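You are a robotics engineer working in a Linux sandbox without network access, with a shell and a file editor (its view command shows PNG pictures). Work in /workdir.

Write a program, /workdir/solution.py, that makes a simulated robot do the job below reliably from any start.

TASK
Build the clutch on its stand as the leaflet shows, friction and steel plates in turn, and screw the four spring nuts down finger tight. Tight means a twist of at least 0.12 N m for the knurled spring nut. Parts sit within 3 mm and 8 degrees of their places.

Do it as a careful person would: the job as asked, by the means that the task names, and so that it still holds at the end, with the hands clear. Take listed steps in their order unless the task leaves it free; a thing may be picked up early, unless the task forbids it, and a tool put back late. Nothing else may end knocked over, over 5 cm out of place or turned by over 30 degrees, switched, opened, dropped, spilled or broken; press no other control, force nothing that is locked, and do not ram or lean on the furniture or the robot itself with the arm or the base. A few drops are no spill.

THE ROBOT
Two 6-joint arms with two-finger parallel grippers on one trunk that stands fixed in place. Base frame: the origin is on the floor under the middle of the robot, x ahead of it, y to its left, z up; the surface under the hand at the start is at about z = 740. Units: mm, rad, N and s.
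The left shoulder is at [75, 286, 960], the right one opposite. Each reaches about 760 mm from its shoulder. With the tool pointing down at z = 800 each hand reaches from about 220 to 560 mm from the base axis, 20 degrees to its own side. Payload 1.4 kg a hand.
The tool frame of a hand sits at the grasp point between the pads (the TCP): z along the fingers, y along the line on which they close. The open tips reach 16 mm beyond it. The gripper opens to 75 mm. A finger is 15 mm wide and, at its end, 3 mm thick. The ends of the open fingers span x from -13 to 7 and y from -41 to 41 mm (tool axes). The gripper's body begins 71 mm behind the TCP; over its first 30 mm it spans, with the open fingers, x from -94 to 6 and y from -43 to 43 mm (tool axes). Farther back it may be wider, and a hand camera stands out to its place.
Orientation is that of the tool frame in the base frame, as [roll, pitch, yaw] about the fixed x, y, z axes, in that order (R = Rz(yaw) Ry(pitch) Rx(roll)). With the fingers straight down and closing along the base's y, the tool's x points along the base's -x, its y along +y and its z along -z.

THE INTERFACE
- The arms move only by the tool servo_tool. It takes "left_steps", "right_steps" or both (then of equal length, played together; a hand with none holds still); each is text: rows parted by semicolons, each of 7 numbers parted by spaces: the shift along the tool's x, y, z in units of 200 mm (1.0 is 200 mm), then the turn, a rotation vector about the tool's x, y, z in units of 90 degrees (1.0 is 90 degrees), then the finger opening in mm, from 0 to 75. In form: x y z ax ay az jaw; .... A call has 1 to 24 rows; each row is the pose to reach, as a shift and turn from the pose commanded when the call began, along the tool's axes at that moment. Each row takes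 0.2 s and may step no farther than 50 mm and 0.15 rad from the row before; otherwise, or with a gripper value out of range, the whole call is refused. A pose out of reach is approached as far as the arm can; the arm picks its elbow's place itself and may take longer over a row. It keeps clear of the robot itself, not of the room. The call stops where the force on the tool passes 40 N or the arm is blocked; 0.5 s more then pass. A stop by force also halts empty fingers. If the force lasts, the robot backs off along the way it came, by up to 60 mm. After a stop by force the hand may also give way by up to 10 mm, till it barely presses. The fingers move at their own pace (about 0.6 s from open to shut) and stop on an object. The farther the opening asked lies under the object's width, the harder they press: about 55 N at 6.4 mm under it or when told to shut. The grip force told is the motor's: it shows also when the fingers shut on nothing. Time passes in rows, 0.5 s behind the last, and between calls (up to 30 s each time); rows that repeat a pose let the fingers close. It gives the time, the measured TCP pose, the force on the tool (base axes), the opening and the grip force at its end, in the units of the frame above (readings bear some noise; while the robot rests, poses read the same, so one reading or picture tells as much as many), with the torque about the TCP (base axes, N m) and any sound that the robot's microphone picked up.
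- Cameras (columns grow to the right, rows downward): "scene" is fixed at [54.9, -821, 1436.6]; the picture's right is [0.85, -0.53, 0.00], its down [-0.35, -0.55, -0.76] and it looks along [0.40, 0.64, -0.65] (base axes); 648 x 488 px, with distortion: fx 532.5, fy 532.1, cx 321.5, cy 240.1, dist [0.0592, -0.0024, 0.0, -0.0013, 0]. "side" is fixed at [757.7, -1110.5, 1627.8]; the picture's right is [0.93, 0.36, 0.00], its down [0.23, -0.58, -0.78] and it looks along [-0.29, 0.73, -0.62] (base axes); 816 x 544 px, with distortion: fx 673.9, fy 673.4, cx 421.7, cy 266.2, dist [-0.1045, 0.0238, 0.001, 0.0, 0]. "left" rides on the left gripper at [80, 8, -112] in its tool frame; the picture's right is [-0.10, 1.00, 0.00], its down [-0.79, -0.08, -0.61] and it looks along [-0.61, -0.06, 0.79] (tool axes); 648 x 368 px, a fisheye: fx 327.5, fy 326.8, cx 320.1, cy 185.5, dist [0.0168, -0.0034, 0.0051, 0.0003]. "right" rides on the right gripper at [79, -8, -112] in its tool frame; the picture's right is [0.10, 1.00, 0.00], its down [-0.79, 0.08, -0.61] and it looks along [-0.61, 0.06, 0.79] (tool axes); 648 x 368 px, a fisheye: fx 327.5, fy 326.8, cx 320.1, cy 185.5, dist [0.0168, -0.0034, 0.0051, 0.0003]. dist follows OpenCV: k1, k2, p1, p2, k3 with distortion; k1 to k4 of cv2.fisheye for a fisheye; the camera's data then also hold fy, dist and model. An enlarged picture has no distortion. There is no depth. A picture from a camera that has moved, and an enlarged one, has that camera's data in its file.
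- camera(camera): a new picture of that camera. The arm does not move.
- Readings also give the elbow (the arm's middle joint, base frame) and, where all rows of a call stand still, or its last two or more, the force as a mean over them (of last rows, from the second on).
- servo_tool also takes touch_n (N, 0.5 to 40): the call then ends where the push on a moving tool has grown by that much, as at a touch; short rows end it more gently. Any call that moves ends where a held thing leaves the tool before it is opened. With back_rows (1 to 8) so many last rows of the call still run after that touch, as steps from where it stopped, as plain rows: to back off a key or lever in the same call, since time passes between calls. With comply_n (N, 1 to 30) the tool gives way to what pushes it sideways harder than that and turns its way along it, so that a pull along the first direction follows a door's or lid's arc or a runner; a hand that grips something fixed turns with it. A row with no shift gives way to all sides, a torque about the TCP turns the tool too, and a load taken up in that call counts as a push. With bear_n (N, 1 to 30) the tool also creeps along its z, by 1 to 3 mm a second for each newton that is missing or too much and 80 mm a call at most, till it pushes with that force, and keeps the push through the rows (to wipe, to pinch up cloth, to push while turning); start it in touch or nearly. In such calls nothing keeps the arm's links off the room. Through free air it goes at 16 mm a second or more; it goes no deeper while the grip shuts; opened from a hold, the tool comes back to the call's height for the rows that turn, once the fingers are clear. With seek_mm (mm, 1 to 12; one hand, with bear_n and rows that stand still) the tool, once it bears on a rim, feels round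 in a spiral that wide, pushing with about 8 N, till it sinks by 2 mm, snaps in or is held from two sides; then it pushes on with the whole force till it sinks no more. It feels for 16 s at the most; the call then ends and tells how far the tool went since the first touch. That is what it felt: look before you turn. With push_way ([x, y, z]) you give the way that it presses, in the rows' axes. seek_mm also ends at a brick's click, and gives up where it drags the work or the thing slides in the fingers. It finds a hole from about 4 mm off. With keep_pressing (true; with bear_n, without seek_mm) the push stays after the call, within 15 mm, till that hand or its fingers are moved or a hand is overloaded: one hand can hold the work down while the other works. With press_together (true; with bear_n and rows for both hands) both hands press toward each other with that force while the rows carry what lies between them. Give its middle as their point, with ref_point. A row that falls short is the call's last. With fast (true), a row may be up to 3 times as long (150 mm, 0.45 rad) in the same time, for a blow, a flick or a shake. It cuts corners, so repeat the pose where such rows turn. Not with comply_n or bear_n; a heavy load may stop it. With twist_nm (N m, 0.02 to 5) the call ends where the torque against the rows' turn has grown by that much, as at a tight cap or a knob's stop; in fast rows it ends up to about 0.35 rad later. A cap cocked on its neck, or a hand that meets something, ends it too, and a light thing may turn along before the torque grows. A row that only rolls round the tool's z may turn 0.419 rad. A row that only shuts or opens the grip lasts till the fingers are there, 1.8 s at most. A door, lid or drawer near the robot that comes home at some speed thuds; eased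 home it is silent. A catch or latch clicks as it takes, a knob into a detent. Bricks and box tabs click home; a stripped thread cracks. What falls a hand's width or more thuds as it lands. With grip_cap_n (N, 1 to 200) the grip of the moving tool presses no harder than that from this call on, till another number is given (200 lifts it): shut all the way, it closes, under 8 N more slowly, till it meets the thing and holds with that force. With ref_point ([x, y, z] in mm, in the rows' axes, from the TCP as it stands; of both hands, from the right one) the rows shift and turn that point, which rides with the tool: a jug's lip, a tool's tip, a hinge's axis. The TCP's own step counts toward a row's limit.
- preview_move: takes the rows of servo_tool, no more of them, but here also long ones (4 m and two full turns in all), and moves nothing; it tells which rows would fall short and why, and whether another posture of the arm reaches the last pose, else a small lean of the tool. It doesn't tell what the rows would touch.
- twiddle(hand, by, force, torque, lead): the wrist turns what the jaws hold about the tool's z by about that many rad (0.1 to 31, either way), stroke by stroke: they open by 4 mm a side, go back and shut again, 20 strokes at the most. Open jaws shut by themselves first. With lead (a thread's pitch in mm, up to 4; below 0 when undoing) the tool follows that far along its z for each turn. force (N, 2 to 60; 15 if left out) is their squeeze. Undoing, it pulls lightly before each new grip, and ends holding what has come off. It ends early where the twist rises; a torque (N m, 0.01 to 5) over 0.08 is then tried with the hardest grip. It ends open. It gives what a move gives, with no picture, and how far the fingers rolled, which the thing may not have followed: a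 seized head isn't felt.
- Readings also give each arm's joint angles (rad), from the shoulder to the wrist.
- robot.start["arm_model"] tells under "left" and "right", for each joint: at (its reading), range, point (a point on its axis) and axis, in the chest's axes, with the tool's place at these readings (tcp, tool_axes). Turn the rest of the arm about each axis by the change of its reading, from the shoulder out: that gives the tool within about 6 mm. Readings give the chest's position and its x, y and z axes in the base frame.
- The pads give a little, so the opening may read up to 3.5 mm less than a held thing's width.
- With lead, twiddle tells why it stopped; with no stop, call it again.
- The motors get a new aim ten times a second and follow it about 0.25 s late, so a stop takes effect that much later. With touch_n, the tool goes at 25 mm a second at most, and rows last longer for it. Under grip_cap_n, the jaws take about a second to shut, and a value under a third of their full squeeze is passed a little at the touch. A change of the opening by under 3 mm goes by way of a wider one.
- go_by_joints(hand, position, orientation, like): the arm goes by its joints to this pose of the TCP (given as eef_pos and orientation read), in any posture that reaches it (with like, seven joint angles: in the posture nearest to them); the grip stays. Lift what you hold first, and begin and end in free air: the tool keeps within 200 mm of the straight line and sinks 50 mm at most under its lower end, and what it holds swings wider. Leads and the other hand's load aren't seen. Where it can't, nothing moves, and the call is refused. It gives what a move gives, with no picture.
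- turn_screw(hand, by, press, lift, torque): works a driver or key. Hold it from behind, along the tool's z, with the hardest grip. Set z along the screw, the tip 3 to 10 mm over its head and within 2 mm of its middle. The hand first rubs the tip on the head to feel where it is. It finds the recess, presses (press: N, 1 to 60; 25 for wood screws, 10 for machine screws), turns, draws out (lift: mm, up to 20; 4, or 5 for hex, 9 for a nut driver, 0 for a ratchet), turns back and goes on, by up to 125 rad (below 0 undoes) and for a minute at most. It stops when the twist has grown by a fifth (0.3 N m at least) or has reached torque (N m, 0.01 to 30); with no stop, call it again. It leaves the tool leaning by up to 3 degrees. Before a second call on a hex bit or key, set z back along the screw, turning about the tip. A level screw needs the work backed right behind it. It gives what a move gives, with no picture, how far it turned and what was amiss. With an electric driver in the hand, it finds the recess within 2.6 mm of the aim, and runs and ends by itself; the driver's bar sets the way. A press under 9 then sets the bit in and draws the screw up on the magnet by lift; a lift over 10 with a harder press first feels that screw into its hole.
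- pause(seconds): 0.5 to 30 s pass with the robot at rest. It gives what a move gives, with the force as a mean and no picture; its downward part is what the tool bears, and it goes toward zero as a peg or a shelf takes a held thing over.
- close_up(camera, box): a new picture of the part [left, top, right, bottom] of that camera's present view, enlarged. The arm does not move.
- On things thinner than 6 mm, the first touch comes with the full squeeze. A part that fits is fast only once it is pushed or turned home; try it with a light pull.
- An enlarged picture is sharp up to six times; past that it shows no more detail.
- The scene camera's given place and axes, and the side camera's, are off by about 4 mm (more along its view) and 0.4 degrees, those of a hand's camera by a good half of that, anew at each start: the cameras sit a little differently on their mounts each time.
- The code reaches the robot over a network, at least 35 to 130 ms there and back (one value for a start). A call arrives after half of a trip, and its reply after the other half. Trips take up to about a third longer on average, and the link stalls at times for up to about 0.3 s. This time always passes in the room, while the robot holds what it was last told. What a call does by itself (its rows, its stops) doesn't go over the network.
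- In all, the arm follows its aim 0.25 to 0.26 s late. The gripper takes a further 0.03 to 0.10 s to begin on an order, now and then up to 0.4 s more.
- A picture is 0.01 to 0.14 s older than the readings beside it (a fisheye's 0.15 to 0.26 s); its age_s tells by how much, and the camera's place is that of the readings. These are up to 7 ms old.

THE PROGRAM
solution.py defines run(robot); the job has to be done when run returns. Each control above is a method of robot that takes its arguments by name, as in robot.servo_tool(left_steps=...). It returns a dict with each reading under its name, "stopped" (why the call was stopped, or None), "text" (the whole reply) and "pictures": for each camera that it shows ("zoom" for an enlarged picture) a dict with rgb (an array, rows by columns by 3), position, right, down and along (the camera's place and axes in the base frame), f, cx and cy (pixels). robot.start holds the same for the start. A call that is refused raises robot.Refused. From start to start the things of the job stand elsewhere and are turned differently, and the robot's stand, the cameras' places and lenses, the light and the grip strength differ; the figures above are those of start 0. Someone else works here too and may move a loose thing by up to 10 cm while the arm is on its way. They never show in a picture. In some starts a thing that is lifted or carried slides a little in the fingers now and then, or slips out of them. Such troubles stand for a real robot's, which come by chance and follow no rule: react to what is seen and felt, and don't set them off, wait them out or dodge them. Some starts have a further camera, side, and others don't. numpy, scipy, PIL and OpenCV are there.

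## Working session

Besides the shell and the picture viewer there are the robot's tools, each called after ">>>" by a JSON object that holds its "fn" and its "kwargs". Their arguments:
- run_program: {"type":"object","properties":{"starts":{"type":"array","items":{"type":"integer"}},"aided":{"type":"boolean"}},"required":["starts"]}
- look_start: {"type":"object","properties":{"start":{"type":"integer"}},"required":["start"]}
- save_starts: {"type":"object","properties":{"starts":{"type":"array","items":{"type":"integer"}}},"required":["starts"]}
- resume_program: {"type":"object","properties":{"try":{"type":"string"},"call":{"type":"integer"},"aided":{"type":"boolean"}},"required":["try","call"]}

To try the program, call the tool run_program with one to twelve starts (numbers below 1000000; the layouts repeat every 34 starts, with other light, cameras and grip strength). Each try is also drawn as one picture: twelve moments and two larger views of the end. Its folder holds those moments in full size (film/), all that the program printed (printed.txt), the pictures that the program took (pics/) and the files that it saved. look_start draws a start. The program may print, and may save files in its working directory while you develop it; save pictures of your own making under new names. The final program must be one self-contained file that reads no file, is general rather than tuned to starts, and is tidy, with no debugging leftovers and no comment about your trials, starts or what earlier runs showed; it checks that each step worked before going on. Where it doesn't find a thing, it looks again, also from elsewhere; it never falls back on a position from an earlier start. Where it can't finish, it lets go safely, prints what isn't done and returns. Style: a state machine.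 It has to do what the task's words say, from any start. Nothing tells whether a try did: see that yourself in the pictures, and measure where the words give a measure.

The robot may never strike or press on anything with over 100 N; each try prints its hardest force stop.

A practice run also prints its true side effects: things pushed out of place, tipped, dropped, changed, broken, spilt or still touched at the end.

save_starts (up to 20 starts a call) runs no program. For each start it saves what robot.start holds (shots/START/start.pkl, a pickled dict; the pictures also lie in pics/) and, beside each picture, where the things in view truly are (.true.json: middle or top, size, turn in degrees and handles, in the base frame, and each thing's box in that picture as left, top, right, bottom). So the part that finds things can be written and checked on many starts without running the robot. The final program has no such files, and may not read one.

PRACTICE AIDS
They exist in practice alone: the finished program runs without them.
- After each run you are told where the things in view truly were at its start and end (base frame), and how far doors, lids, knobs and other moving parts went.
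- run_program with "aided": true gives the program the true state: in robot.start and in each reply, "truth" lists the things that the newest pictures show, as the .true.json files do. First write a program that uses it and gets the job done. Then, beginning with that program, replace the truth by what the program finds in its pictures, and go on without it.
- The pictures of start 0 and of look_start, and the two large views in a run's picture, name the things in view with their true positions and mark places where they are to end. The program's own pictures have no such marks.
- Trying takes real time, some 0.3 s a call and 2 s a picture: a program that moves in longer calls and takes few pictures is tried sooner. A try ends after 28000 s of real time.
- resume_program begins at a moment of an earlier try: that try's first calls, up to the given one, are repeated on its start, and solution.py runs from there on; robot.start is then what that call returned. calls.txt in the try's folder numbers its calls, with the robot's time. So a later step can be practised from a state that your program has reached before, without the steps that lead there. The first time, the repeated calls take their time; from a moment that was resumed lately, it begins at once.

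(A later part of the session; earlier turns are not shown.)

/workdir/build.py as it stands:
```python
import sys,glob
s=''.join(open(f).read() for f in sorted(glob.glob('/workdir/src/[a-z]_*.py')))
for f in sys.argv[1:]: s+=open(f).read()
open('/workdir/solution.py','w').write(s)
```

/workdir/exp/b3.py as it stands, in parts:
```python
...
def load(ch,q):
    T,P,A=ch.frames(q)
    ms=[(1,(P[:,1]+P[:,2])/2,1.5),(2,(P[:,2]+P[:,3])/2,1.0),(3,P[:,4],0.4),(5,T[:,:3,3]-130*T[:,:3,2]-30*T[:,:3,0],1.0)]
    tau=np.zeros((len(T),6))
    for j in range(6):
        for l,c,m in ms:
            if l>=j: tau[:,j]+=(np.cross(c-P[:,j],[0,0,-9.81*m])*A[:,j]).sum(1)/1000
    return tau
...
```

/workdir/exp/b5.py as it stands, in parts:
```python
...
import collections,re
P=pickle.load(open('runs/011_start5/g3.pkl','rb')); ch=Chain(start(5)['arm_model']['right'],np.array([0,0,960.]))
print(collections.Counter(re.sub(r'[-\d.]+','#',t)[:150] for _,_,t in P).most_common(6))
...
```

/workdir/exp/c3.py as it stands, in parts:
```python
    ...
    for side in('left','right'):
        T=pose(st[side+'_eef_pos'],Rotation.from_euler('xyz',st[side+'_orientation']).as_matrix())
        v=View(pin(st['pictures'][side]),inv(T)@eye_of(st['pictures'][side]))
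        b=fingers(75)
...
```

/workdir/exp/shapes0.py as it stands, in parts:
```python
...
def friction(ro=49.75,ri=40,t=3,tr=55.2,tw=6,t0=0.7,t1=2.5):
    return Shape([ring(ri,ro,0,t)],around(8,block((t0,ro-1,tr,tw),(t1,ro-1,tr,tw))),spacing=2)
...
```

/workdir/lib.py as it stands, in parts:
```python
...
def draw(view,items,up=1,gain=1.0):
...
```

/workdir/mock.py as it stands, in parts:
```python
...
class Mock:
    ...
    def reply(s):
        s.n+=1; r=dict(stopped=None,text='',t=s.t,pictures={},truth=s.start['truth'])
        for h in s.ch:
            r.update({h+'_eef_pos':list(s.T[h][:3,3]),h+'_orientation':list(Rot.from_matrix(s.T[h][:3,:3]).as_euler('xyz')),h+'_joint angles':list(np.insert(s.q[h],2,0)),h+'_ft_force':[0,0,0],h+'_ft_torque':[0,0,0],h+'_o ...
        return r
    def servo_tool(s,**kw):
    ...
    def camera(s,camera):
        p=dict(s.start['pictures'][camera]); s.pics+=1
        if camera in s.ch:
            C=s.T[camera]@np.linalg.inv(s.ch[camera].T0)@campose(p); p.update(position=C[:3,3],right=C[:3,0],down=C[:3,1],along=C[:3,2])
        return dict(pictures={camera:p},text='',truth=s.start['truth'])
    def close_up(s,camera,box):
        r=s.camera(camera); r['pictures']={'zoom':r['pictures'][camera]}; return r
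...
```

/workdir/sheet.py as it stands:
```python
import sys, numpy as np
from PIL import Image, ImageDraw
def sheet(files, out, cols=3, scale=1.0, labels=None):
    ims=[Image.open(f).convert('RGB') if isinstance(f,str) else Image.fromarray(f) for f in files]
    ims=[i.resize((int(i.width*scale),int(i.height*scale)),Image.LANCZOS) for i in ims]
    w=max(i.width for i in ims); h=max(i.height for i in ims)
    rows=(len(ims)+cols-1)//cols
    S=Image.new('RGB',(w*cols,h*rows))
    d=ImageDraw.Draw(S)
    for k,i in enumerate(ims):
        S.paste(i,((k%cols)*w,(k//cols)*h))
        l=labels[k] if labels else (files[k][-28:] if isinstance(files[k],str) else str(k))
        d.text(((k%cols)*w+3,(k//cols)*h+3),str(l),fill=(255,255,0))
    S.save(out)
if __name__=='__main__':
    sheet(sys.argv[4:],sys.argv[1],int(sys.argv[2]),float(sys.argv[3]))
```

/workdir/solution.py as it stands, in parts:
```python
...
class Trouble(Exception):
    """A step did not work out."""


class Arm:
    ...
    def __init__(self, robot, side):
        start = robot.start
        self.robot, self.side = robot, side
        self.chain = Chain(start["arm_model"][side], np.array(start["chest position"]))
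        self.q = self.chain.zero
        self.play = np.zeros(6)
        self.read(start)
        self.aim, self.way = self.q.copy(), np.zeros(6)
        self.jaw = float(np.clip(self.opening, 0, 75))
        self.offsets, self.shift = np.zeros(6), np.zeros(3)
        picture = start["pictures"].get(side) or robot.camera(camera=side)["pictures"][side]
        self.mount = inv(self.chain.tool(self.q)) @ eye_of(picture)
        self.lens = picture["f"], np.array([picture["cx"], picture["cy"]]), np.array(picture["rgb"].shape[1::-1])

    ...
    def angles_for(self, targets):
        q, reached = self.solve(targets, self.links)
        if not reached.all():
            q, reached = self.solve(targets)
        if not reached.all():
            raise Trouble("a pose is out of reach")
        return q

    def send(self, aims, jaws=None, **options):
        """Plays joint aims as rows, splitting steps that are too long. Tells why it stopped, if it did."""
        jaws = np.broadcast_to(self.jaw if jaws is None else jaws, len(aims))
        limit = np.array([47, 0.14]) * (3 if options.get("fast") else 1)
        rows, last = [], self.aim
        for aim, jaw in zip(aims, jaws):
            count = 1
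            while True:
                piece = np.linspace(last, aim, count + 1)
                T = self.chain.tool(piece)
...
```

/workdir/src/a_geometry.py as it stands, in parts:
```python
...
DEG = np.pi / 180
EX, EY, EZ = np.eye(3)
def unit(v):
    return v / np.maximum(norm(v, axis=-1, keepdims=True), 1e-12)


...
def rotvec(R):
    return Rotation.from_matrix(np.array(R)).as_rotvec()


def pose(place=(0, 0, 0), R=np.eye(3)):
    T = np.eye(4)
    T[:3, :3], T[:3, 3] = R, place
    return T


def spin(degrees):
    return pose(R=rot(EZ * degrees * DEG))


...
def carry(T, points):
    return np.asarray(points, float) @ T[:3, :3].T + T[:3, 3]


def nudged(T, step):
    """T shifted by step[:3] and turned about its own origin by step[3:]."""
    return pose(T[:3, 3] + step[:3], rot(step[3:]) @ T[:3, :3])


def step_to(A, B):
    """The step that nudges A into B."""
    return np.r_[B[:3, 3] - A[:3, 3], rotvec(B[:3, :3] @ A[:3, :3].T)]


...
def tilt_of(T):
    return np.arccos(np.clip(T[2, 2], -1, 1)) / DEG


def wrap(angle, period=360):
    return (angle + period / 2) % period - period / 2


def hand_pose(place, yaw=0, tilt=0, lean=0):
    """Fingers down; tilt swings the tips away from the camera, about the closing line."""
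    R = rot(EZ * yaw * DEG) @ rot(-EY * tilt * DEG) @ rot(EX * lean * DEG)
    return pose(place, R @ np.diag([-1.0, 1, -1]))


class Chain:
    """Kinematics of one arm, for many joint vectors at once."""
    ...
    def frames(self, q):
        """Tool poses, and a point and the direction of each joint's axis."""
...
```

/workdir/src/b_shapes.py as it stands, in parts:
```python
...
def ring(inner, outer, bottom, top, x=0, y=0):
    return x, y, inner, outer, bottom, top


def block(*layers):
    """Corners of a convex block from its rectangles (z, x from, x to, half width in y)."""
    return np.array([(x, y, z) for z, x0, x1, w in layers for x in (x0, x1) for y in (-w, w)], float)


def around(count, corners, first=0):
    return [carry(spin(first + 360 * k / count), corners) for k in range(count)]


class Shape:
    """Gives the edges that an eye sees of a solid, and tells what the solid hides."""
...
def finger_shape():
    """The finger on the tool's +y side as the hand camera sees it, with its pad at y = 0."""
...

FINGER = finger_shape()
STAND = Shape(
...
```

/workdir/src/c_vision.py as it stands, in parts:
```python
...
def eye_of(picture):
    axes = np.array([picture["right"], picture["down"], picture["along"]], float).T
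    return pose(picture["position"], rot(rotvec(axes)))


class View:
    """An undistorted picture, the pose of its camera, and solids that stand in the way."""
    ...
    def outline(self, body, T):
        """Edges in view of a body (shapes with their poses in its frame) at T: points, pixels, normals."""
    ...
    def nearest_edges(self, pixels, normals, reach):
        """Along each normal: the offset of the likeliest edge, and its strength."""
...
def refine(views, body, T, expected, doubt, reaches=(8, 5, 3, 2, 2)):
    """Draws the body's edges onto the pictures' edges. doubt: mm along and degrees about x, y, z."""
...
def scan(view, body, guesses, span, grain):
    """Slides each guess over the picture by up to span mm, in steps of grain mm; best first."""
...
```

```bash
cd /workdir && python3 - <<'E'
s=open('src/b_shapes.py').read()
a=s.index('FINGER = finger')
s=s[:a]+'''def basket_shape():
    def half(side):
        layers = (8, 0, 0), (26, 0, 0), (28.5, 2.5, 1.5)
        return np.array([(x, side * y, z) for z, cut, thin in layers for x, y in (
            (50.55 + thin, 0), (54.25, 0), (48.85 + thin + cut / 5, 13.2 - cut), (52.25 + cut / 5, 13.9 - cut))])
    rivets = [(32.55 * np.cos(a), 32.55 * np.sin(a), 3.9, 8.5) for a in np.arange(8) * np.pi / 4]
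    return Shape([ring(13.25, 58, 0, 5.25), ring(13.25, 15.75, 5.25, 18), ring(15.75, 54, 5.25, 8)],
                 around(8, half(1), 22.5) + around(8, half(-1), 22.5), rivets, spacing=2.5)


def hub_shape():
    posts = [ring(0, *size, *post) for post in POSTS for size in ((4.5, 16.5, 40.75), (3, 42.25, 52.25))]
    teeth = around(12, block((3.75, 33, 38.3, 3.75), (14.75, 33, 38.3, 3.75), (18.5, 33, 35, 0.3)))
    square = around(4, [(6.5, -6.5, 16.5), (6.5, 6.5, 16.5)])
    return Shape([ring(0, 49.75, 0, 3.75), ring(32, 34, 3.75, 18.5), ring(0, 32, 3.75, 16.5)] + posts,
                 teeth, lines=square, spacing=2.5)


def pressure_plate_shape():
    return Shape([ring(9, 49.5, 0, 7), ring(15, 17.5, 7, 17), ring(9, 15, 7, 12.2)],
                 around(4, block((7, 30.3, 46.7, 1.25), (8.2, 30.3, 46.7, 1.25))),
                 [(*post, 5.3, 7) for post in POSTS])


class Kind:
    """A sort of part. Its origin is the middle of its underside.

    period: the turn in degrees after which it looks alike, 0 if it is round.
    bulk: rings that enclose it. grip: the width there, the height of the pinch, and how
    far the fingertips reach below the pinch.
    """

    def __init__(self, name, shape, period, grip, bulk=None):
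        self.name, self.shape, self.period = name, shape, period
        self.width, self.pinch, self.reach = grip
        self.bulk = shape.rings if bulk is None else np.array(bulk, float)
        self.radius, self.height = self.bulk[:, 3].max(), self.bulk[:, 5].max()
        self.large = self.radius > 30


POSTS = [(18.75, 18.75), (18.75, -18.75), (-18.75, 18.75), (-18.75, -18.75)]
FINGER = finger_shape()
PALM = Shape(blocks=[block((-100, -94, 10, 75), (-53, -94, 10, 75))])
STAND = Shape(
    [ring(0, 20.8, 0, 10), ring(0, 8.4, 10, 29.7)],
    [block((-12, -60.5, 60.5, 60.5), (0, -59.7, 59.7, 59.7)),
     block((29.7, -5.9, 5.9, 5.9), (38.6, -5.9, 5.9, 5.9), (42.5, -3.1, 3.1, 3.1))],
    spacing=3)
BUSH = Kind("bush", Shape([ring(8.95, 12, 0, 17.8)], spacing=1), 0, (24, 13, 6))
BASKET = Kind("basket", basket_shape(), 45, (31.5, 14.5, 4.5),
              [ring(0, 58, 0, 9), ring(0, 15.75, 0, 18), ring(50, 54.5, 0, 28.5)])
WASHER = Kind("thrust washer", Shape([ring(9.05, 16, 0, 1.9)], spacing=1), 0, (32, 1, 4))
HUB = Kind("hub", hub_shape(), 90, (62, 34, 9),
           [ring(0, 49.75, 0, 3.75), ring(0, 38.3, 0, 18.5)]
           + [ring(0, radius, 0, top, *post) for post in POSTS for radius, top in ((4.5, 41), (3, 52.5))])
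FRICTION_PLATE = Kind(
    "friction plate", Shape([ring(40, 49.75, 0, 3)], around(8, block((0.7, 48.75, 55.2, 6), (2.5, 48.75, 55.2, 6)))),
    45, (9.75, 1.5, 4), [ring(40, 55.2, 0, 3)])
STEEL_PLATE = Kind(
    "steel plate", Shape([ring(39.5, 49.5, 0, 1.6)], around(12, block((0, 36.3, 39.8, 4.7), (1.6, 36.3, 39.8, 4.7)), 15)),
    30, (13.2, 1, 4), [ring(36.3, 49.5, 0, 2)])
PRESSURE_PLATE = Kind("pressure plate", pressure_plate_shape(), 90, (35, 13.5, 4),
                      [ring(0, 49.5, 0, 8), ring(0, 17.5, 0, 17)])
BEARING = Kind(
    "release bearing",
    Shape([ring(6.4, 14, 0, 7.8)], circles=[(0, 0, r, z) for r in (8.25, 12.1) for z in (0, 7.8)], spacing=1),
    0, (28, 6, 3.5))
SPRING = Kind("spring", Shape([ring(5.15, 7.3, 0, 19.7)], spacing=0.8), 0, (14.6, 14.5, 5.5))
NUT = Kind("spring nut", Shape([ring(3.2, 8, 0, 10.5)], spacing=0.8), 0, (16, 6.8, 4.3))
PIN = Kind("lifter pin", Shape([ring(0, 5.65, 0, 10.1), ring(0, 9, 10.1, 18.2)], spacing=0.8), 0, (18, 15, 4))


def alone(shape):
    return [(shape, np.eye(4))]


def fingers(opening):
    side = pose(EY * opening / 2)
    return [(FINGER, side), (FINGER, np.diag([1.0, -1, 1, 1]) @ side)]
'''
open('src/b_shapes.py','w').write(s)
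E
cat > src/d_arm.py <<'E'


# ---------------------------------------------------------------------------
# One arm: soft joints with friction, read at the motors, and a camera on the hand.
# ---------------------------------------------------------------------------

class Trouble(Exception):
    """A step did not work out."""


class Arm:
    FRICTION = np.array([0.33, 0.9, 0.8, 0.7, 0.45, 0.4]) * DEG  # how far each joint trails its aim
    QUIVER = np.array([0.35, 0.9, -0.75, 0.6, 0.45, 0.4]) * DEG  # a wobble that frees the joints of it
    BACKLASH = np.array([0.14, 0, 0, 0, 0, 0.08]) * DEG          # how far each link trails its motor
    WIDE = 140, 0, 507, 367

    def __init__(self, robot, side):
        start = robot.start
        self.robot, self.side = robot, side
        self.chain = Chain(start["arm_model"][side], np.array(start["chest position"]))
        self.q = self.chain.zero
        self.play, self.sag = np.zeros(6), np.zeros(6)
        self.read(start)
        self.aim = self.q.copy()
        self.jaw = float(np.clip(self.opening, 0, 75))
        self.offsets, self.shift = np.zeros(6), np.zeros(3)
        picture = start["pictures"].get(side) or robot.camera(camera=side)["pictures"][side]
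        self.mount = inv(self.chain.tool(self.q)) @ eye_of(picture)
        self.lens = picture["f"], np.array([picture["cx"], picture["cy"]]), np.array(picture["rgb"].shape[1::-1])

    def read(self, reply):
        R = Rotation.from_euler("xyz", reply[self.side + "_orientation"]).as_matrix()
        rough = np.array(reply[self.side + "_joint angles"])[Chain.JOINTS]
        q, reached = self.chain.solve(pose(reply[self.side + "_eef_pos"], R)[None], rough)
        q = q[0] if reached[0] and np.abs(q[0] - rough).max() < DEG else rough
        self.play = np.clip(self.play - (q - self.q), -self.BACKLASH, self.BACKLASH)
        self.q = q
        self.opening = reply[self.side + "_opening"]
        self.squeeze = reply[self.side + "_gripper_force"]
        self.force = np.array(reply[self.side + "_ft_force"])
        self.torque = np.array(reply[self.side + "_ft_torque"])

    @property
    def links(self):
        return self.q + self.play

    @property
    def tool(self):
        return self.tool_at(self.links)

    def tool_at(self, links):
        return pose(self.shift) @ self.chain.tool(links + self.offsets)

    def bearing(self, point):
        """The yaw at which the hand points from the arm's base to the point."""
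        dx, dy = point[:2] - self.chain.points[0, :2]
        return np.arctan2(dy, dx) / DEG

    def solve(self, targets, seed=None):
        """Link angles that bring the true tool to the targets, and the degrees to spare at the limits."""
        targets = pose(-self.shift) @ np.array(targets).reshape(-1, 4, 4)
        q, reached = self.chain.solve(targets, None if seed is None else seed + self.offsets)
        q -= self.offsets
        elbow = self.chain.frames(q)[1][:, 1:4]
        bend = np.arccos((unit(elbow[:, 1] - elbow[:, 0]) * unit(elbow[:, 2] - elbow[:, 1])).sum(1).clip(-1, 1))
        spare = np.minimum(np.minimum(q - self.chain.low, self.chain.high - q).min(1) / DEG - 3, bend / DEG - 22)
        return q, np.where(reached, spare, -90)

    def angles_for(self, targets):
        for seed in (self.links, None):
            q, spare = self.solve(targets, seed)
            if spare.min() > -2:
                return q
        raise Trouble("a pose is out of reach")

    def send(self, aims, jaws=None, **options):
        """Plays joint aims as rows, splitting steps that are too long. Tells why it stopped, if it did."""
        jaws = np.broadcast_to(self.jaw if jaws is None else np.clip(jaws, 0, 75), len(aims))
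        limit = np.array([47, 0.14]) * (3 if options.get("fast") else 1)
        rows, last = [], self.aim
        for aim, jaw in zip(aims, jaws):
            count = 1
            while True:
                piece = np.linspace(last, aim, count + 1)
                T = self.chain.tool(piece)
                step = inv(T[:-1]) @ T[1:]
                length = max(norm(step[:, :3, 3], axis=1).max() / limit[0],
                             norm(rotvec(step[:, :3, :3]), axis=1).max() / limit[1])
                if length <= 1:
                    break
                count = max(count + 1, int(count * length))
            rows += [(q, jaw) for q in piece[1:]]
            last = aim
        for first in range(0, len(rows), 24):
            batch = rows[first:first + 24]
            steps = inv(self.chain.tool(self.aim)) @ self.chain.tool(np.array([q for q, _ in batch]))
            numbers = np.c_[steps[:, :3, 3] / 200, rotvec(steps[:, :3, :3]) / (np.pi / 2), [j for _, j in batch]]
            text = "; ".join(" ".join("%.6f" % x for x in row) for row in numbers)
            reply = self.robot.servo_tool(**{self.side + "_steps": text}, **options)
            self.read(reply)
            self.aim, self.jaw = batch[-1]
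            stopped = reply["stopped"] or ("out of reach" in reply["text"] and "out of reach")
            if stopped:
                self.aim = self.q.copy()
                return stopped
        return None

    def move(self, aims, jaws=None, **options):
        stopped = self.send(aims, jaws, **options)
        if stopped:
            raise Trouble(stopped)

    def grip(self, jaw, **options):
        self.move([self.aim] * 2, jaw, **options)

    def line(self, target, count):
        """Link angles along the straight line to target."""
        start = self.tool
        return self.angles_for([nudged(start, step_to(start, target) * k / count) for k in range(1, count + 1)])

    def rush(self, path, jaw=None):
        """Goes along the link angles to within a few mm, aiming beyond each by the joints' friction."""
        path = np.array(path)
        ways = np.clip(np.diff(np.vstack([self.links, path]), axis=0) / (0.5 * DEG), -1, 1)
        self.move(np.repeat(path + self.sag + ways * self.FRICTION, 2, axis=0), jaw)

    def quiver(self, path, jaw=None):
        """Goes along the link angles, one to a row, with a wobble that dies away at the end."""
        path = np.vstack([path] + [path[-1]] * 5)
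        swing = np.r_[np.full(len(path) - 2, 1.5), 0.7, 0] * (-1) ** np.arange(len(path))
        self.move(path + self.sag + swing[:, None] * self.QUIVER, jaw)
        self.play = np.zeros(6)

    def glide(self, target, jaw=None, pace=10, free=True):
        """Comes straight to target. In free air it learns from what is left how the joints sag."""
        path = self.line(target, int(np.clip(norm(target[:3, 3] - self.tool[:3, 3]) / pace + 1, 3, 18)))
        self.quiver(path, jaw)
        if free:
            self.sag = np.clip(self.sag + 0.6 * (path[-1] - self.links), -2.5 * DEG, 2.5 * DEG)
        return self.tool[:3, 3] - target[:3, 3]

    def look(self, point=None, radius=None):
        """An enlarged picture of the ball about point, or of the middle of the camera's view."""
        tool = self.tool
        eye, box = tool @ self.mount, self.WIDE
        if point is not None:
            f, centre, size = self.lens
            local = carry(inv(eye), point)
            middle = centre + f * np.arctan2(norm(local[:2]), local[2]) * unit(local[:2])
            half = np.clip(f * np.arctan(radius / norm(local)), 54, size[1] / 2 - 1)
            middle = np.clip(middle, half, size - 1 - half)
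            box = np.r_[middle - half, middle + half]
        picture = self.robot.close_up(camera=self.side, box=[int(x) for x in box])["pictures"]["zoom"]
        return View(picture, eye, [(shape, tool @ T) for shape, T in fingers(self.opening) + alone(PALM)])

    def find_fingers(self):
        """Learns from the open fingers' outline how the camera sits on the hand."""
        view = self.look()
        view.eye, view.blockers, body = self.mount, [], fingers(75)
        rough = scan(view, body, [np.eye(4)], 7, 0.5)[0]
        fit = refine([view], body, rough.T, np.eye(4), [3, 3, 3, 0.3, 0.3, 0.3], (6, 4, 3, 2, 2))
        if fit.match > 0.4:
            self.mount = inv(fit.T) @ self.mount
        return fit.match > 0.4
E
cat > exp/c4.py <<'E'
exec(open('lib.py').read())
G=pickle.load(open(f'runs/009_start0/g1.pkl','rb'))
D=[d for d in G['D'] if d['tag']=='survey' and d['side']=='right']
p=dict(D[0]['pic']); p['rgb']=np.mean([d['pic']['rgb'] for d in D],0)
v=View(p,inv(D[0]['tool'])@D[0]['eye'])
ims=[draw(v,[(alone(PALM),np.eye(4))],1,1.5)]
for s in (0,5):
  G=pickle.load(open(f'runs/009_start{s}/g1.pkl','rb'))
  ims+=[d['pic']['rgb'] for d in G['D'] if d['tag']=='nut'][:6]
ims+=[d['pic']['rgb'] for d in G['D'] if d['tag'] in('thrust washer','friction plate')][:3]
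sheet(ims,'v/a.png',4,0.55)
E
python3 exp/c4.py
```

```text
(no output)
```

View /workdir/v/a.png

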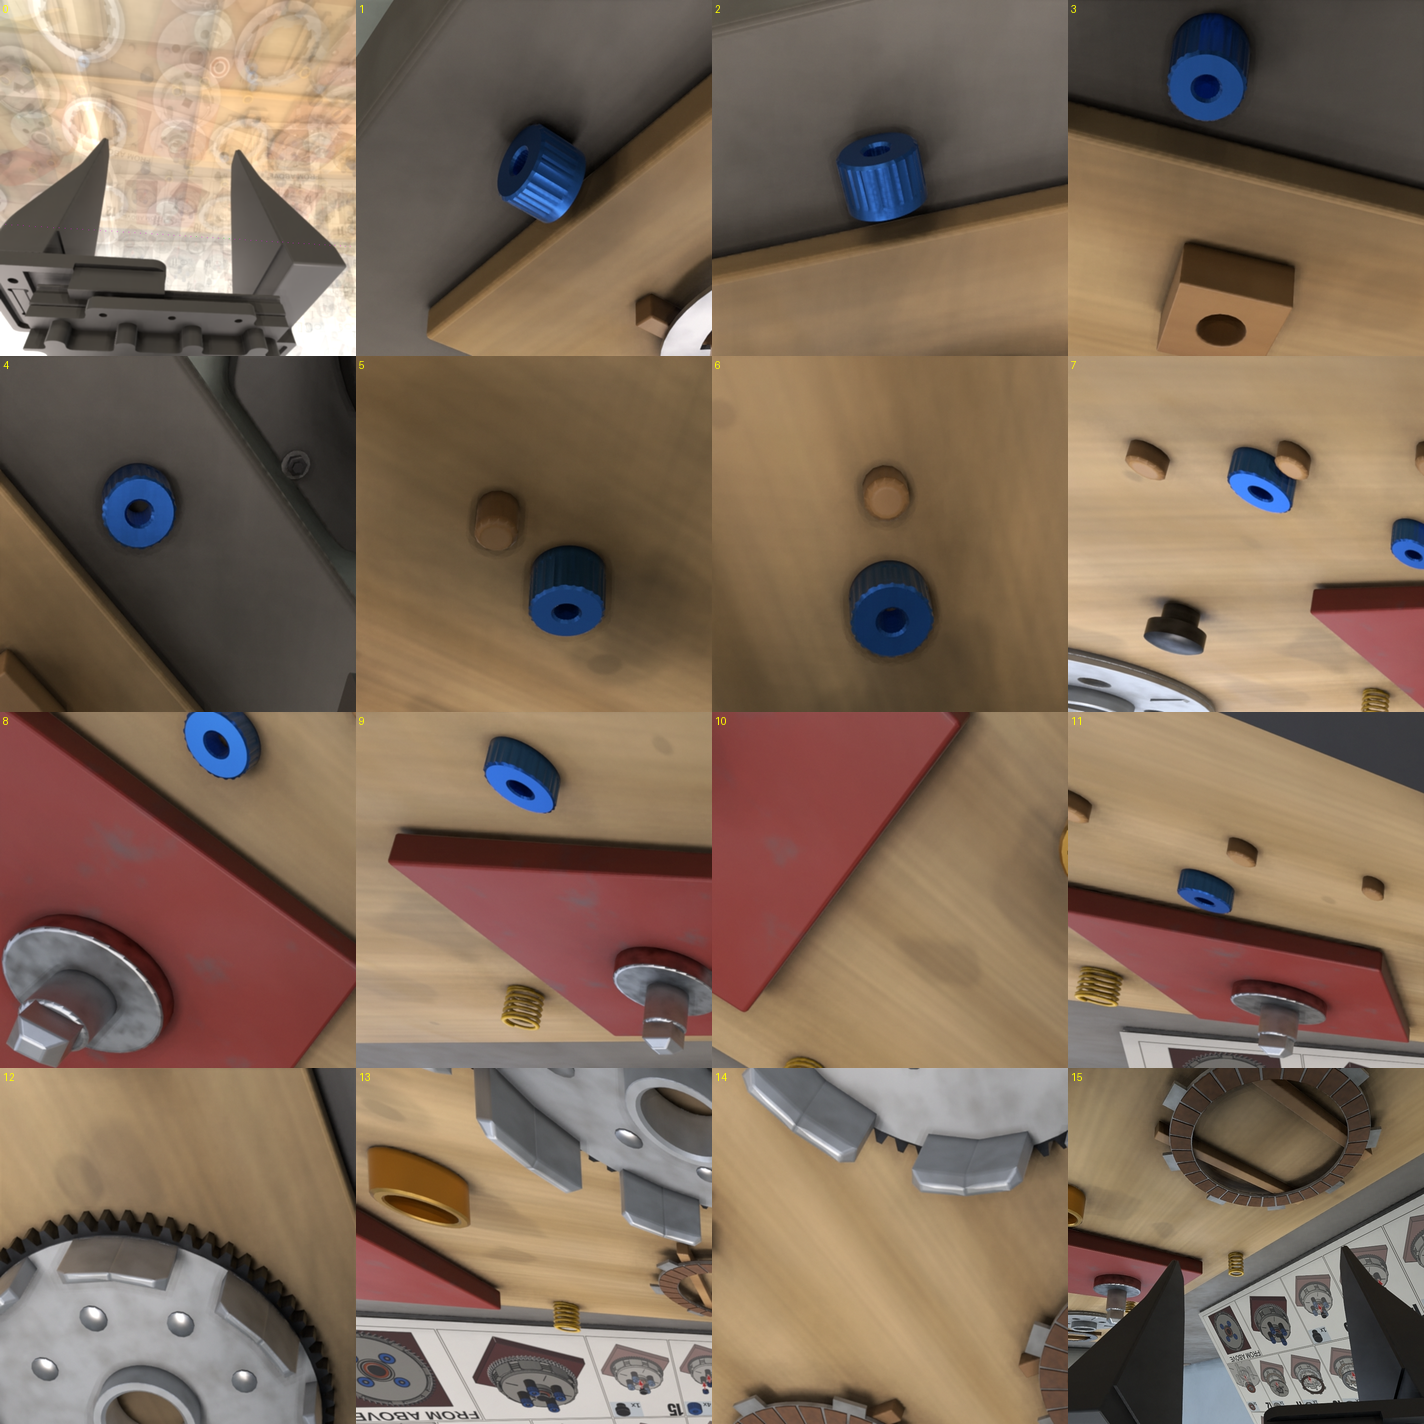

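```bash
cd /workdir && cat > src/e_room.py <<'E'


# ---------------------------------------------------------------------------
# The room: what stands where, and how much space it leaves the hand.
# ---------------------------------------------------------------------------

BLADE = np.array([(6.5, -60), (6, 15.5), (-4, 15.5), (-94, -42)])  # a finger's outline in the tool's x and z


def pinch_point(tilt, reach):
    """The middle of the pads, in the tool's frame, at reach above their lowest point."""
    height = BLADE @ -np.array([np.sin(tilt * DEG), np.cos(tilt * DEG)])
    low = height.argmin()
    sides = [np.arange(low, -1, -1), np.arange(low, len(BLADE))]
    x, z = np.mean([[np.interp(height[low] + reach, height[side], BLADE[side, k]) for k in (0, 1)]
                    for side in sides], axis=0)
    return np.array([x, 0, z])


def hand_points(opening):
    """Points on the fingers, the gripper's body and the camera, in the tool's frame."""
    along = np.array([0, 0.04, 0.08, 0.13, 0.2, 0.28, 0.36, 0.45, 0.55, 0.7, 0.85, 1])[:, None]
    x, z = np.vstack([BLADE[1] + along * (BLADE[0] - BLADE[1]), BLADE[2] + along * (BLADE[3] - BLADE[2]),
                      np.c_[np.zeros(7), np.linspace(15.5, -44, 7)]]).T
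    back = np.interp(-z, [-15.5, 0, 12, 30, 48], [2.6, 5, 7, 14.5, 22])
    blades = [np.c_[x, side * (opening / 2 + y) + 0 * x, z] for side in (-1, 1) for y in (0, back)]
    body = [(x, y, z) for x in (-94, -44, 8) for y in (-60, -30, 0, 30, 60) for z in (-55, -100)]
    camera = [(x, y, z) for x, z in ((50, -95), (80, -100), (102, -118), (95, -135)) for y in (-30, -10, 10, 30)]
    wrist = [(-44 + 45 * np.cos(a), 45 * np.sin(a), z) for a in np.arange(6) * np.pi / 3 for z in (-150, -240)]
    return np.vstack(blades + [body, camera, wrist])


class Part:
    def __init__(self, kind, T):
        self.kind, self.T = kind, T
        self.misses = []

    @property
    def middle(self):
        return carry(self.T, EZ * self.kind.height / 2)

    @property
    def upright(self):
        return tilt_of(self.T) < 10

    def skin(self):
        """Points on the part's outside, in its own frame."""
        a = np.arange(12) * np.pi / 6
        return np.vstack([np.c_[x + r * np.cos(a), y + r * np.sin(a), z + 0 * a]
                          for x, y, _, r, *ends in self.kind.bulk[:2] for z in ends])

    def rings(self):
        if self.upright:
            rings = self.kind.bulk.copy()
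            rings[:, :2] = carry(self.T, rings[:, :3] * (1, 1, 0))[:, :2]
            rings[:, 4:] += self.T[2, 3]
            return rings
        points = carry(self.T, self.skin())
        radius = norm((points - self.middle)[:, :2], axis=1).max()
        return np.array([ring(0, 0.85 * radius, points[:, 2].min(), points[:, 2].max(), *self.middle[:2])])


class Room:
    """The bench, measured from the stand, and the parts: loose ones, and those built onto the stand."""

    BOARD, TABLE = -12, -22   # heights below the top of the stand's base
    BODY = 174, 480, 945      # the arms' controller keeps the hands out of this box about the trunk

    def __init__(self, stand):
        self.stand = stand
        self.board = self.leaflet = None
        self.loose, self.built, self.bumps = [], [], []

    def shift(self, stand):
        """Takes a new measurement of the stand, and what is built on it along."""
        for part in self.built:
            part.T = stand @ inv(self.stand) @ part.T
        self.stand = stand

    def floor(self, point):
        x0, x1, y0, y1 = self.board
        on_board = x0 < point[0] < x1 and y0 < point[1] < y1
        return self.stand[2, 3] + (self.BOARD if on_board else self.TABLE)

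    def clearance(self, points, without=(), lifted=0.0):
        """For each set of points, the least distance to the things in the room."""
        x, y, z = np.moveaxis(points, -1, 0)
        sx, sy, sz = self.stand[:3, 3]
        x0, x1, y0, y1 = self.board

        def gap(aside, above):
            return np.hypot(np.maximum(aside, 0), np.maximum(above, 0)) + np.minimum(np.maximum(aside, above), 0)

        gaps = [z - sz - self.TABLE + lifted,
                gap(np.maximum.reduce([x0 - x, x - x1, y0 - y, y - y1]), z - sz - self.BOARD) + lifted,
                gap(np.maximum(abs(x - sx), abs(y - sy)) - 61, z - sz),
                gap(np.maximum(self.leaflet + 0.34 * (z - sz - self.TABLE) - x, abs(y - sy) - 260), z - sz - 300),
                gap(np.minimum(y - y0 + 150, y1 + 40 - y), z - sz - 90),
                gap(np.maximum(x - self.BODY[0], abs(y) - self.BODY[1]), z - self.BODY[2]) + 4]
        rings = [[ring(0, 20.8, 0, sz + 10, sx, sy), ring(0, 8.4, 0, sz + 42.5, sx, sy)] + self.bumps]
        rings += [part.rings() for part in self.loose + self.built if part not in without]
        least = np.minimum.reduce(gaps)
        for cx, cy, inner, outer, _, top in np.vstack(rings):
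            near = (z < top + 30) & (abs(x - cx) < outer + 30) & (abs(y - cy) < outer + 30)
            radius = np.hypot(x[near] - cx, y[near] - cy)
            aside = np.maximum(radius - outer, inner - radius if inner else -np.inf)
            least[near] = np.minimum(least[near], gap(aside, z[near] - top))
        return least.min(-1)

    def space(self, poses, points, **options):
        """The clearance of points that ride with the tool, at each of the poses."""
        poses = np.array(poses).reshape(-1, 4, 4)
        return self.clearance(points @ poses[:, :3, :3].transpose(0, 2, 1) + poses[:, None, :3, 3], **options)

    def route(self, arm, goal, points, without=()):
        """Link angles that lead the arm to the pose goal, as low as leaves it clear of the room."""
        start, end = arm.tool, arm.angles_for([goal])[0]
        needed = min(22, self.space([start, goal], points, without=without).min() - 1)
        best = -np.inf, None
        for rise in (0, 20, 45, 75, 110, 150, 200):
            height = min(start[2, 3], goal[2, 3]) + rise
            path = [arm.links] + [q for T in (start, goal) for q in self.above(arm, T, height)] + [end]
            fine = np.vstack([np.linspace(a, b, int(np.abs(b - a).max() / (1.5 * DEG)) + 2)
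                              for a, b in zip(path, path[1:])])
            poses = arm.tool_at(fine)
            away = np.minimum(*(norm(poses[:, :3, 3] - T[:3, 3], axis=1) for T in (start, goal)))
            spare = (self.space(poses, points, without=without) - np.minimum(needed + away / 4, 22)).min()
            if spare >= 0:
                return path[1:]
            if spare > best[0]:
                best = spare, path[1:]
        if best[0] < -12:
            raise Trouble("no clear way for the arm")
        return best[1]

    @staticmethod
    def above(arm, T, height):
        """The link angles, if any, for a pose that high over T, drawn in or out as far as reach demands."""
        if height < T[2, 3] + 5:
            return []
        outward = carry(spin(arm.bearing(T[:3, 3])), EX)
        lift = EZ * (height - T[2, 3])
        q, spare = arm.solve([pose(lift + outward * d) @ T for d in (0, -15, 15, -30, 30, -50, -80, -120)])
        return list(q[spare > 0][:1])
E
cat > src/f_plan.py <<'E'


# ---------------------------------------------------------------------------
# Planning: how to take hold of a part, and how to hold it over its place.
# ---------------------------------------------------------------------------

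TILTS = -25, -12, 0, 15, 30, 45
GAP = 5.5       # between each open finger and the part that it is about to take
LET_GO = 2.5    # between each finger and the part that it has let go of


class Grasp:
    """A tool pose in a part's frame, and the part's width between the pads."""

    def __init__(self, part, tool, width):
        self.local, self.width = inv(part.T) @ tool, width
        self.opening = min(75, width + 2 * GAP)


def hand_tilt(T):
    return np.arctan2(-T[..., 2, 0], -T[..., 2, 2]) / DEG


def hand_yaw(T):
    return np.arctan2(-T[..., 0, 1], T[..., 1, 1]) / DEG


def grasps(part):
    """The ways to pinch a part as it lies."""
    kind, found = part.kind, []
    if kind in (FRICTION_PLATE, STEEL_PLATE):
        first, radius = (22.5, 44.9) if kind is FRICTION_PLATE else (15, 42.9)
        holds = [(carry(spin(a), (radius, 0, kind.pinch)), a + turn)
                 for a in np.arange(first, 360, kind.period) for turn in (-90, 90)]
    else:
        turns = np.arange(45, 360, 90) if kind is HUB else np.arange(0, 360, 15)
        holds = [(EZ * kind.pinch, a) for a in turns]
    for point, turn in holds:
        for tilt in TILTS:
            tool = part.T @ hand_pose(point, turn, tilt) @ pose(-pinch_point(tilt, kind.reach))
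            found.append(Grasp(part, tool, kind.width))
    return found


def rate(room, arm, poses, opening, **options):
    """How good each tool pose is: by clearance, reach to spare and an easy posture. Below 0 it won't do."""
    poses = np.array(poses)
    spare = arm.solve(poses)[1]
    rating = np.full(len(poses), -10.0)
    able = spare > 0
    if able.any():
        poses = poses[able]
        space = room.space(poses, hand_points(opening), **options)
        askew = np.abs(wrap(hand_yaw(poses) - arm.bearing(poses[0, :3, 3]))) / 60 + np.abs(hand_tilt(poses) - 22) / 25
        rating[able] = np.where(space > 0, 6 + np.minimum(space, 5) + np.minimum(spare[able], 12) / 4 - askew, space - 1)
    return rating
E
cat > exp/dev.py <<'E'


import pickle,os,base64,zlib,io,time
np.set_printoptions(precision=1,suppress=True,linewidth=220)
class Rec:
    """logs calls; n counts them as calls.txt does"""
    def __init__(s,r,n=0): s.r=r; s.start=r.start; s.Refused=r.Refused; s.n=n; s.t=0; s.truth=r.start.get('truth'); s.log=[]
    def __getattr__(s,name):
        if name.startswith('__'): raise AttributeError
        def call(**kw):
            r=getattr(s.r,name)(**kw); s.n+=1; s.t=r.get('t',s.t); s.last=r
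            if r.get('pictures') and r.get('truth'): s.truth=r['truth']
            if r.get('stopped'): print('  [%d] stopped:'%s.n,r['stopped'])
            return r
        return call
def dump(job,name):
    rob=job.robot
    class P(pickle.Pickler):
        def persistent_id(s,o):
            if o is rob: return 'robot'
            if isinstance(o,(Kind,Shape)): return [k for k,v in globals().items() if v is o][0]
            if isinstance(o,type) and o.__name__ in globals() and o.__module__==Kind.__module__: return o.__name__
    b=io.BytesIO(); P(b,2).dump(job); open(name,'wb').write(b.getvalue())
def load(data,robot):
    class U(pickle.Unpickler):
        def persistent_load(s,k): return robot if k=='robot' else globals()[k]
    return U(io.BytesIO(data)).load()
def overlay(view,items,name):
    im=np.clip(view.rgb*1.2,0,255).astype(np.uint8)
    for body,T in items:
        P,px,n=view.outline(body,T)
        if not len(P): continue
        off,st=view.nearest_edges(px,n,2)
        for u,o,s in zip(px,off,st):
            x,y=np.round(u).astype(int); im[y:y+2,x:x+2]=(0,255,0) if s>0 and abs(o)<1.0 else (255,0,255)
    cv2.imwrite(name+'.jpg',im[...,::-1])
def show(T): return step_to(np.eye(4),T)/[1,1,1,DEG,DEG,DEG]
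E
cat > exp/h1.py <<'E'


NAMES={'bronze bush':BUSH,'clutch basket':BASKET,'thrust washer':WASHER,'clutch hub':HUB,'friction plate':FRICTION_PLATE,'steel plate':STEEL_PLATE,'pressure plate':PRESSURE_PLATE,'release bearing':BEARING,'clutch spring':SPRING,'lifter pin':PIN}
def calibrate(arms,obs,S0):
    def res(x):
        S=pose(x[18:21])@spin(x[21]); r=[]
        for k,a in enumerate(arms):
            o=[(l,M) for s,l,M in obs if s==a.side]
            if not o: continue
            T=pose(x[9*k+6:9*k+9])@a.chain.tool(np.array([l for l,_ in o])+x[9*k:9*k+6]*DEG)@a.mount
            r+=[step_to(S,t@M)/[2,2,2,.4*DEG,.4*DEG,.4*DEG] for t,(_,M) in zip(T,o)]
        return np.r_[np.ravel(r),x[:18]/np.tile([1,1,1,4,4,4,3,3,3],2)]
    x=least_squares(res,np.r_[np.zeros(18),S0[:3,3],0],loss='soft_l1').x
    for k,a in enumerate(arms): a.offsets=x[9*k:9*k+6]*DEG; a.shift=x[9*k+6:9*k+9]
    return pose(x[18:21])@spin(x[21]),x
class J:
    def setup(s,robot):
        s.robot=robot; TR=robot.start['truth']
        s.R=R=Arm(robot,'right'); s.L=L=Arm(robot,'left'); arms=[R,L]
        print(R.find_fingers(),L.find_fingers())
        w=[t for t in TR if t['name']=='thrust washer'][0]['centre']
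        S=S0=pose([w[0]+187,w[1]-112,762.]); obs=[]
        def go(a,Ts):
            q,ok=a.solve(Ts); ok=ok>0
            if not ok.any(): return False
            a.rush([q[ok.argmax()]]); return True
        for a,b in ((L,R),(R,L)):
            b.rush(b.angles_for([s.parking(b)]))
            az=a.bearing(S[:3,3])
            for yaw,tilt,lean in ((0,10,0),(-35,20,10),(35,20,-10),(0,-10,0),(-50,0,-15),(50,0,15),(0,35,0)):
                if not go(a,[hand_pose(S[:3,3],az+yaw*k,tilt+dt,lean*k)@pose([-x,0,-z]) for dt in(0,10,20) for k in (1,.6) for x,z in ((-40,135),(-60,190))]): continue
                v=a.look(S[:3,3]+[0,0,10],125 if len([o for o in obs if o[0]==a.side])<2 else 100)
                c=scan(v,alone(STAND),[S@spin(y) for y in (-6,0,6)],70,3)[0]
                f=refine([v],alone(STAND),c.T,c.T,[20,20,20,5,5,5],(24,16,10,6,3,2,2))
                if f.match>0.3: obs.append((a.side,a.links,inv(v.eye)@f.T)); S,x=calibrate(arms,obs,S)
        s.room=room=Room(S); s.arm=R; G=S@inv(S0); print('S',show(G),S[:3,3])
        room.board=S[0,3]-225,S[0,3]+95,S[1,3]-440,S[1,3]+430; room.leaflet=S[0,3]+150
        for t in TR:
            k=NAMES[t['name']]
            room.loose.append(Part(k,G@pose(np.array(t['centre'])-[0,0,k.height/2])@spin(t['yaw'])))
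        s.step=0; s.k=0
    def parking(s,a):
        k=1 if a.side=='left' else -1
        return hand_pose([200,k*560,1000],yaw=k*60)
def run(robot):
    robot=Rec(robot); j=J(); j.setup(robot); dump(j,'state.pkl'); print('calls',robot.n,robot.t)
    print(os.getcwd(),os.path.exists('/workdir/lib.py'))
E
python3 build.py exp/dev.py exp/h1.py && sed -i "s/r.update({h+'_eef_pos'/r.update({h+'_eef_pos'/" mock.py && python3 mock.py 0
```

```text
True True
S [0. 0. 0. 0. 0. 0.] [ 500. -110.  762.]
calls 26 31.09999999999994
/tmp/tmp5h2_j4re True
mock ok 31.09999999999994 13 13
```

>>> {"fn": "run_program", "kwargs": {"starts": [0], "aided": true}}

```text
start 0: the program ran to its end; ended at 35 s after 26 calls; force stops 0; side effects: none; picture: runs/012_start0/film.png
truly, at the start (base frame, mm): bronze bush middle [540.0, -20.0, 759.0], turned -179.0 degrees; clutch basket middle [357.0, 105.0, 764.0], turned -90.0 degrees; thrust washer middle [313.0, 2.0, 758.0], turned -90.0 degrees; clutch hub middle [295.0, -331.0, 776.0], turned 158.0 degrees; friction plate middle [513.0, 105.0, 758.0], turned -90.0 degrees; steel plate middle [513.0, -470.0, 758.0], turned -90.0 degrees; friction plate middle [513.0, 250.0, 758.0], turned -90.0 degrees; steel plate middle [357.0, -470.0, 758.0], turned -90.0 degrees; friction plate middle [357.0, 250.0, 758.0], turned -90.0 degrees; pressure plate middle [542.0, -334.0, 759.0], turned 31.0 degrees; release bearing middle [247.0, -58.0, 744.0], turned 67.0 degrees; clutch spring middle [240.0, 56.0, 750.0], turned -15.0 degrees; clutch spring middle [434.0, -346.0, 760.0], turned -107.0 degrees; clutch spring middle [416.0, -311.0, 760.0], turned -122.0 degrees; clutch spring middle [437.0, -245.0, 760.0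], turned 157.0 degrees; lifter pin middle [418.0, -388.0, 760.0], turned 16.0 degrees
truly, at the end (base frame, mm): bronze bush middle [540.0, -20.0, 759.0], turned -179.0 degrees; clutch basket middle [357.0, 105.0, 764.0], turned -90.0 degrees; thrust washer middle [313.0, 2.0, 758.0], turned -90.0 degrees; clutch hub middle [295.0, -331.0, 776.0], turned 158.0 degrees; friction plate middle [513.0, 105.0, 758.0], turned -90.0 degrees; steel plate middle [513.0, -470.0, 758.0], turned -90.0 degrees; friction plate middle [513.0, 250.0, 758.0], turned -90.0 degrees; steel plate middle [357.0, -470.0, 758.0], turned -90.0 degrees; friction plate middle [357.0, 250.0, 758.0], turned -90.0 degrees; pressure plate middle [542.0, -334.0, 759.0], turned 31.0 degrees; release bearing middle [247.0, -58.0, 744.0], turned 67.0 degrees; clutch spring middle [240.0, 56.0, 750.0], turned -15.0 degrees; clutch spring middle [434.0, -346.0, 760.0], turned -107.0 degrees; clutch spring middle [416.0, -311.0, 760.0], turned -122.0 degrees; clutch spring middle [437.0, -245.0, 760.0], turned 157.0 degrees; lifter pin middle [418.0, -388.0, 760.0], turned 16.0 degrees
True True
S [-4.  -2.4  2.4  0.   0.   0.8] [ 497.5 -105.3  764.4]
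calls 26 35.4
/workdir/runs/012_start0 True
```

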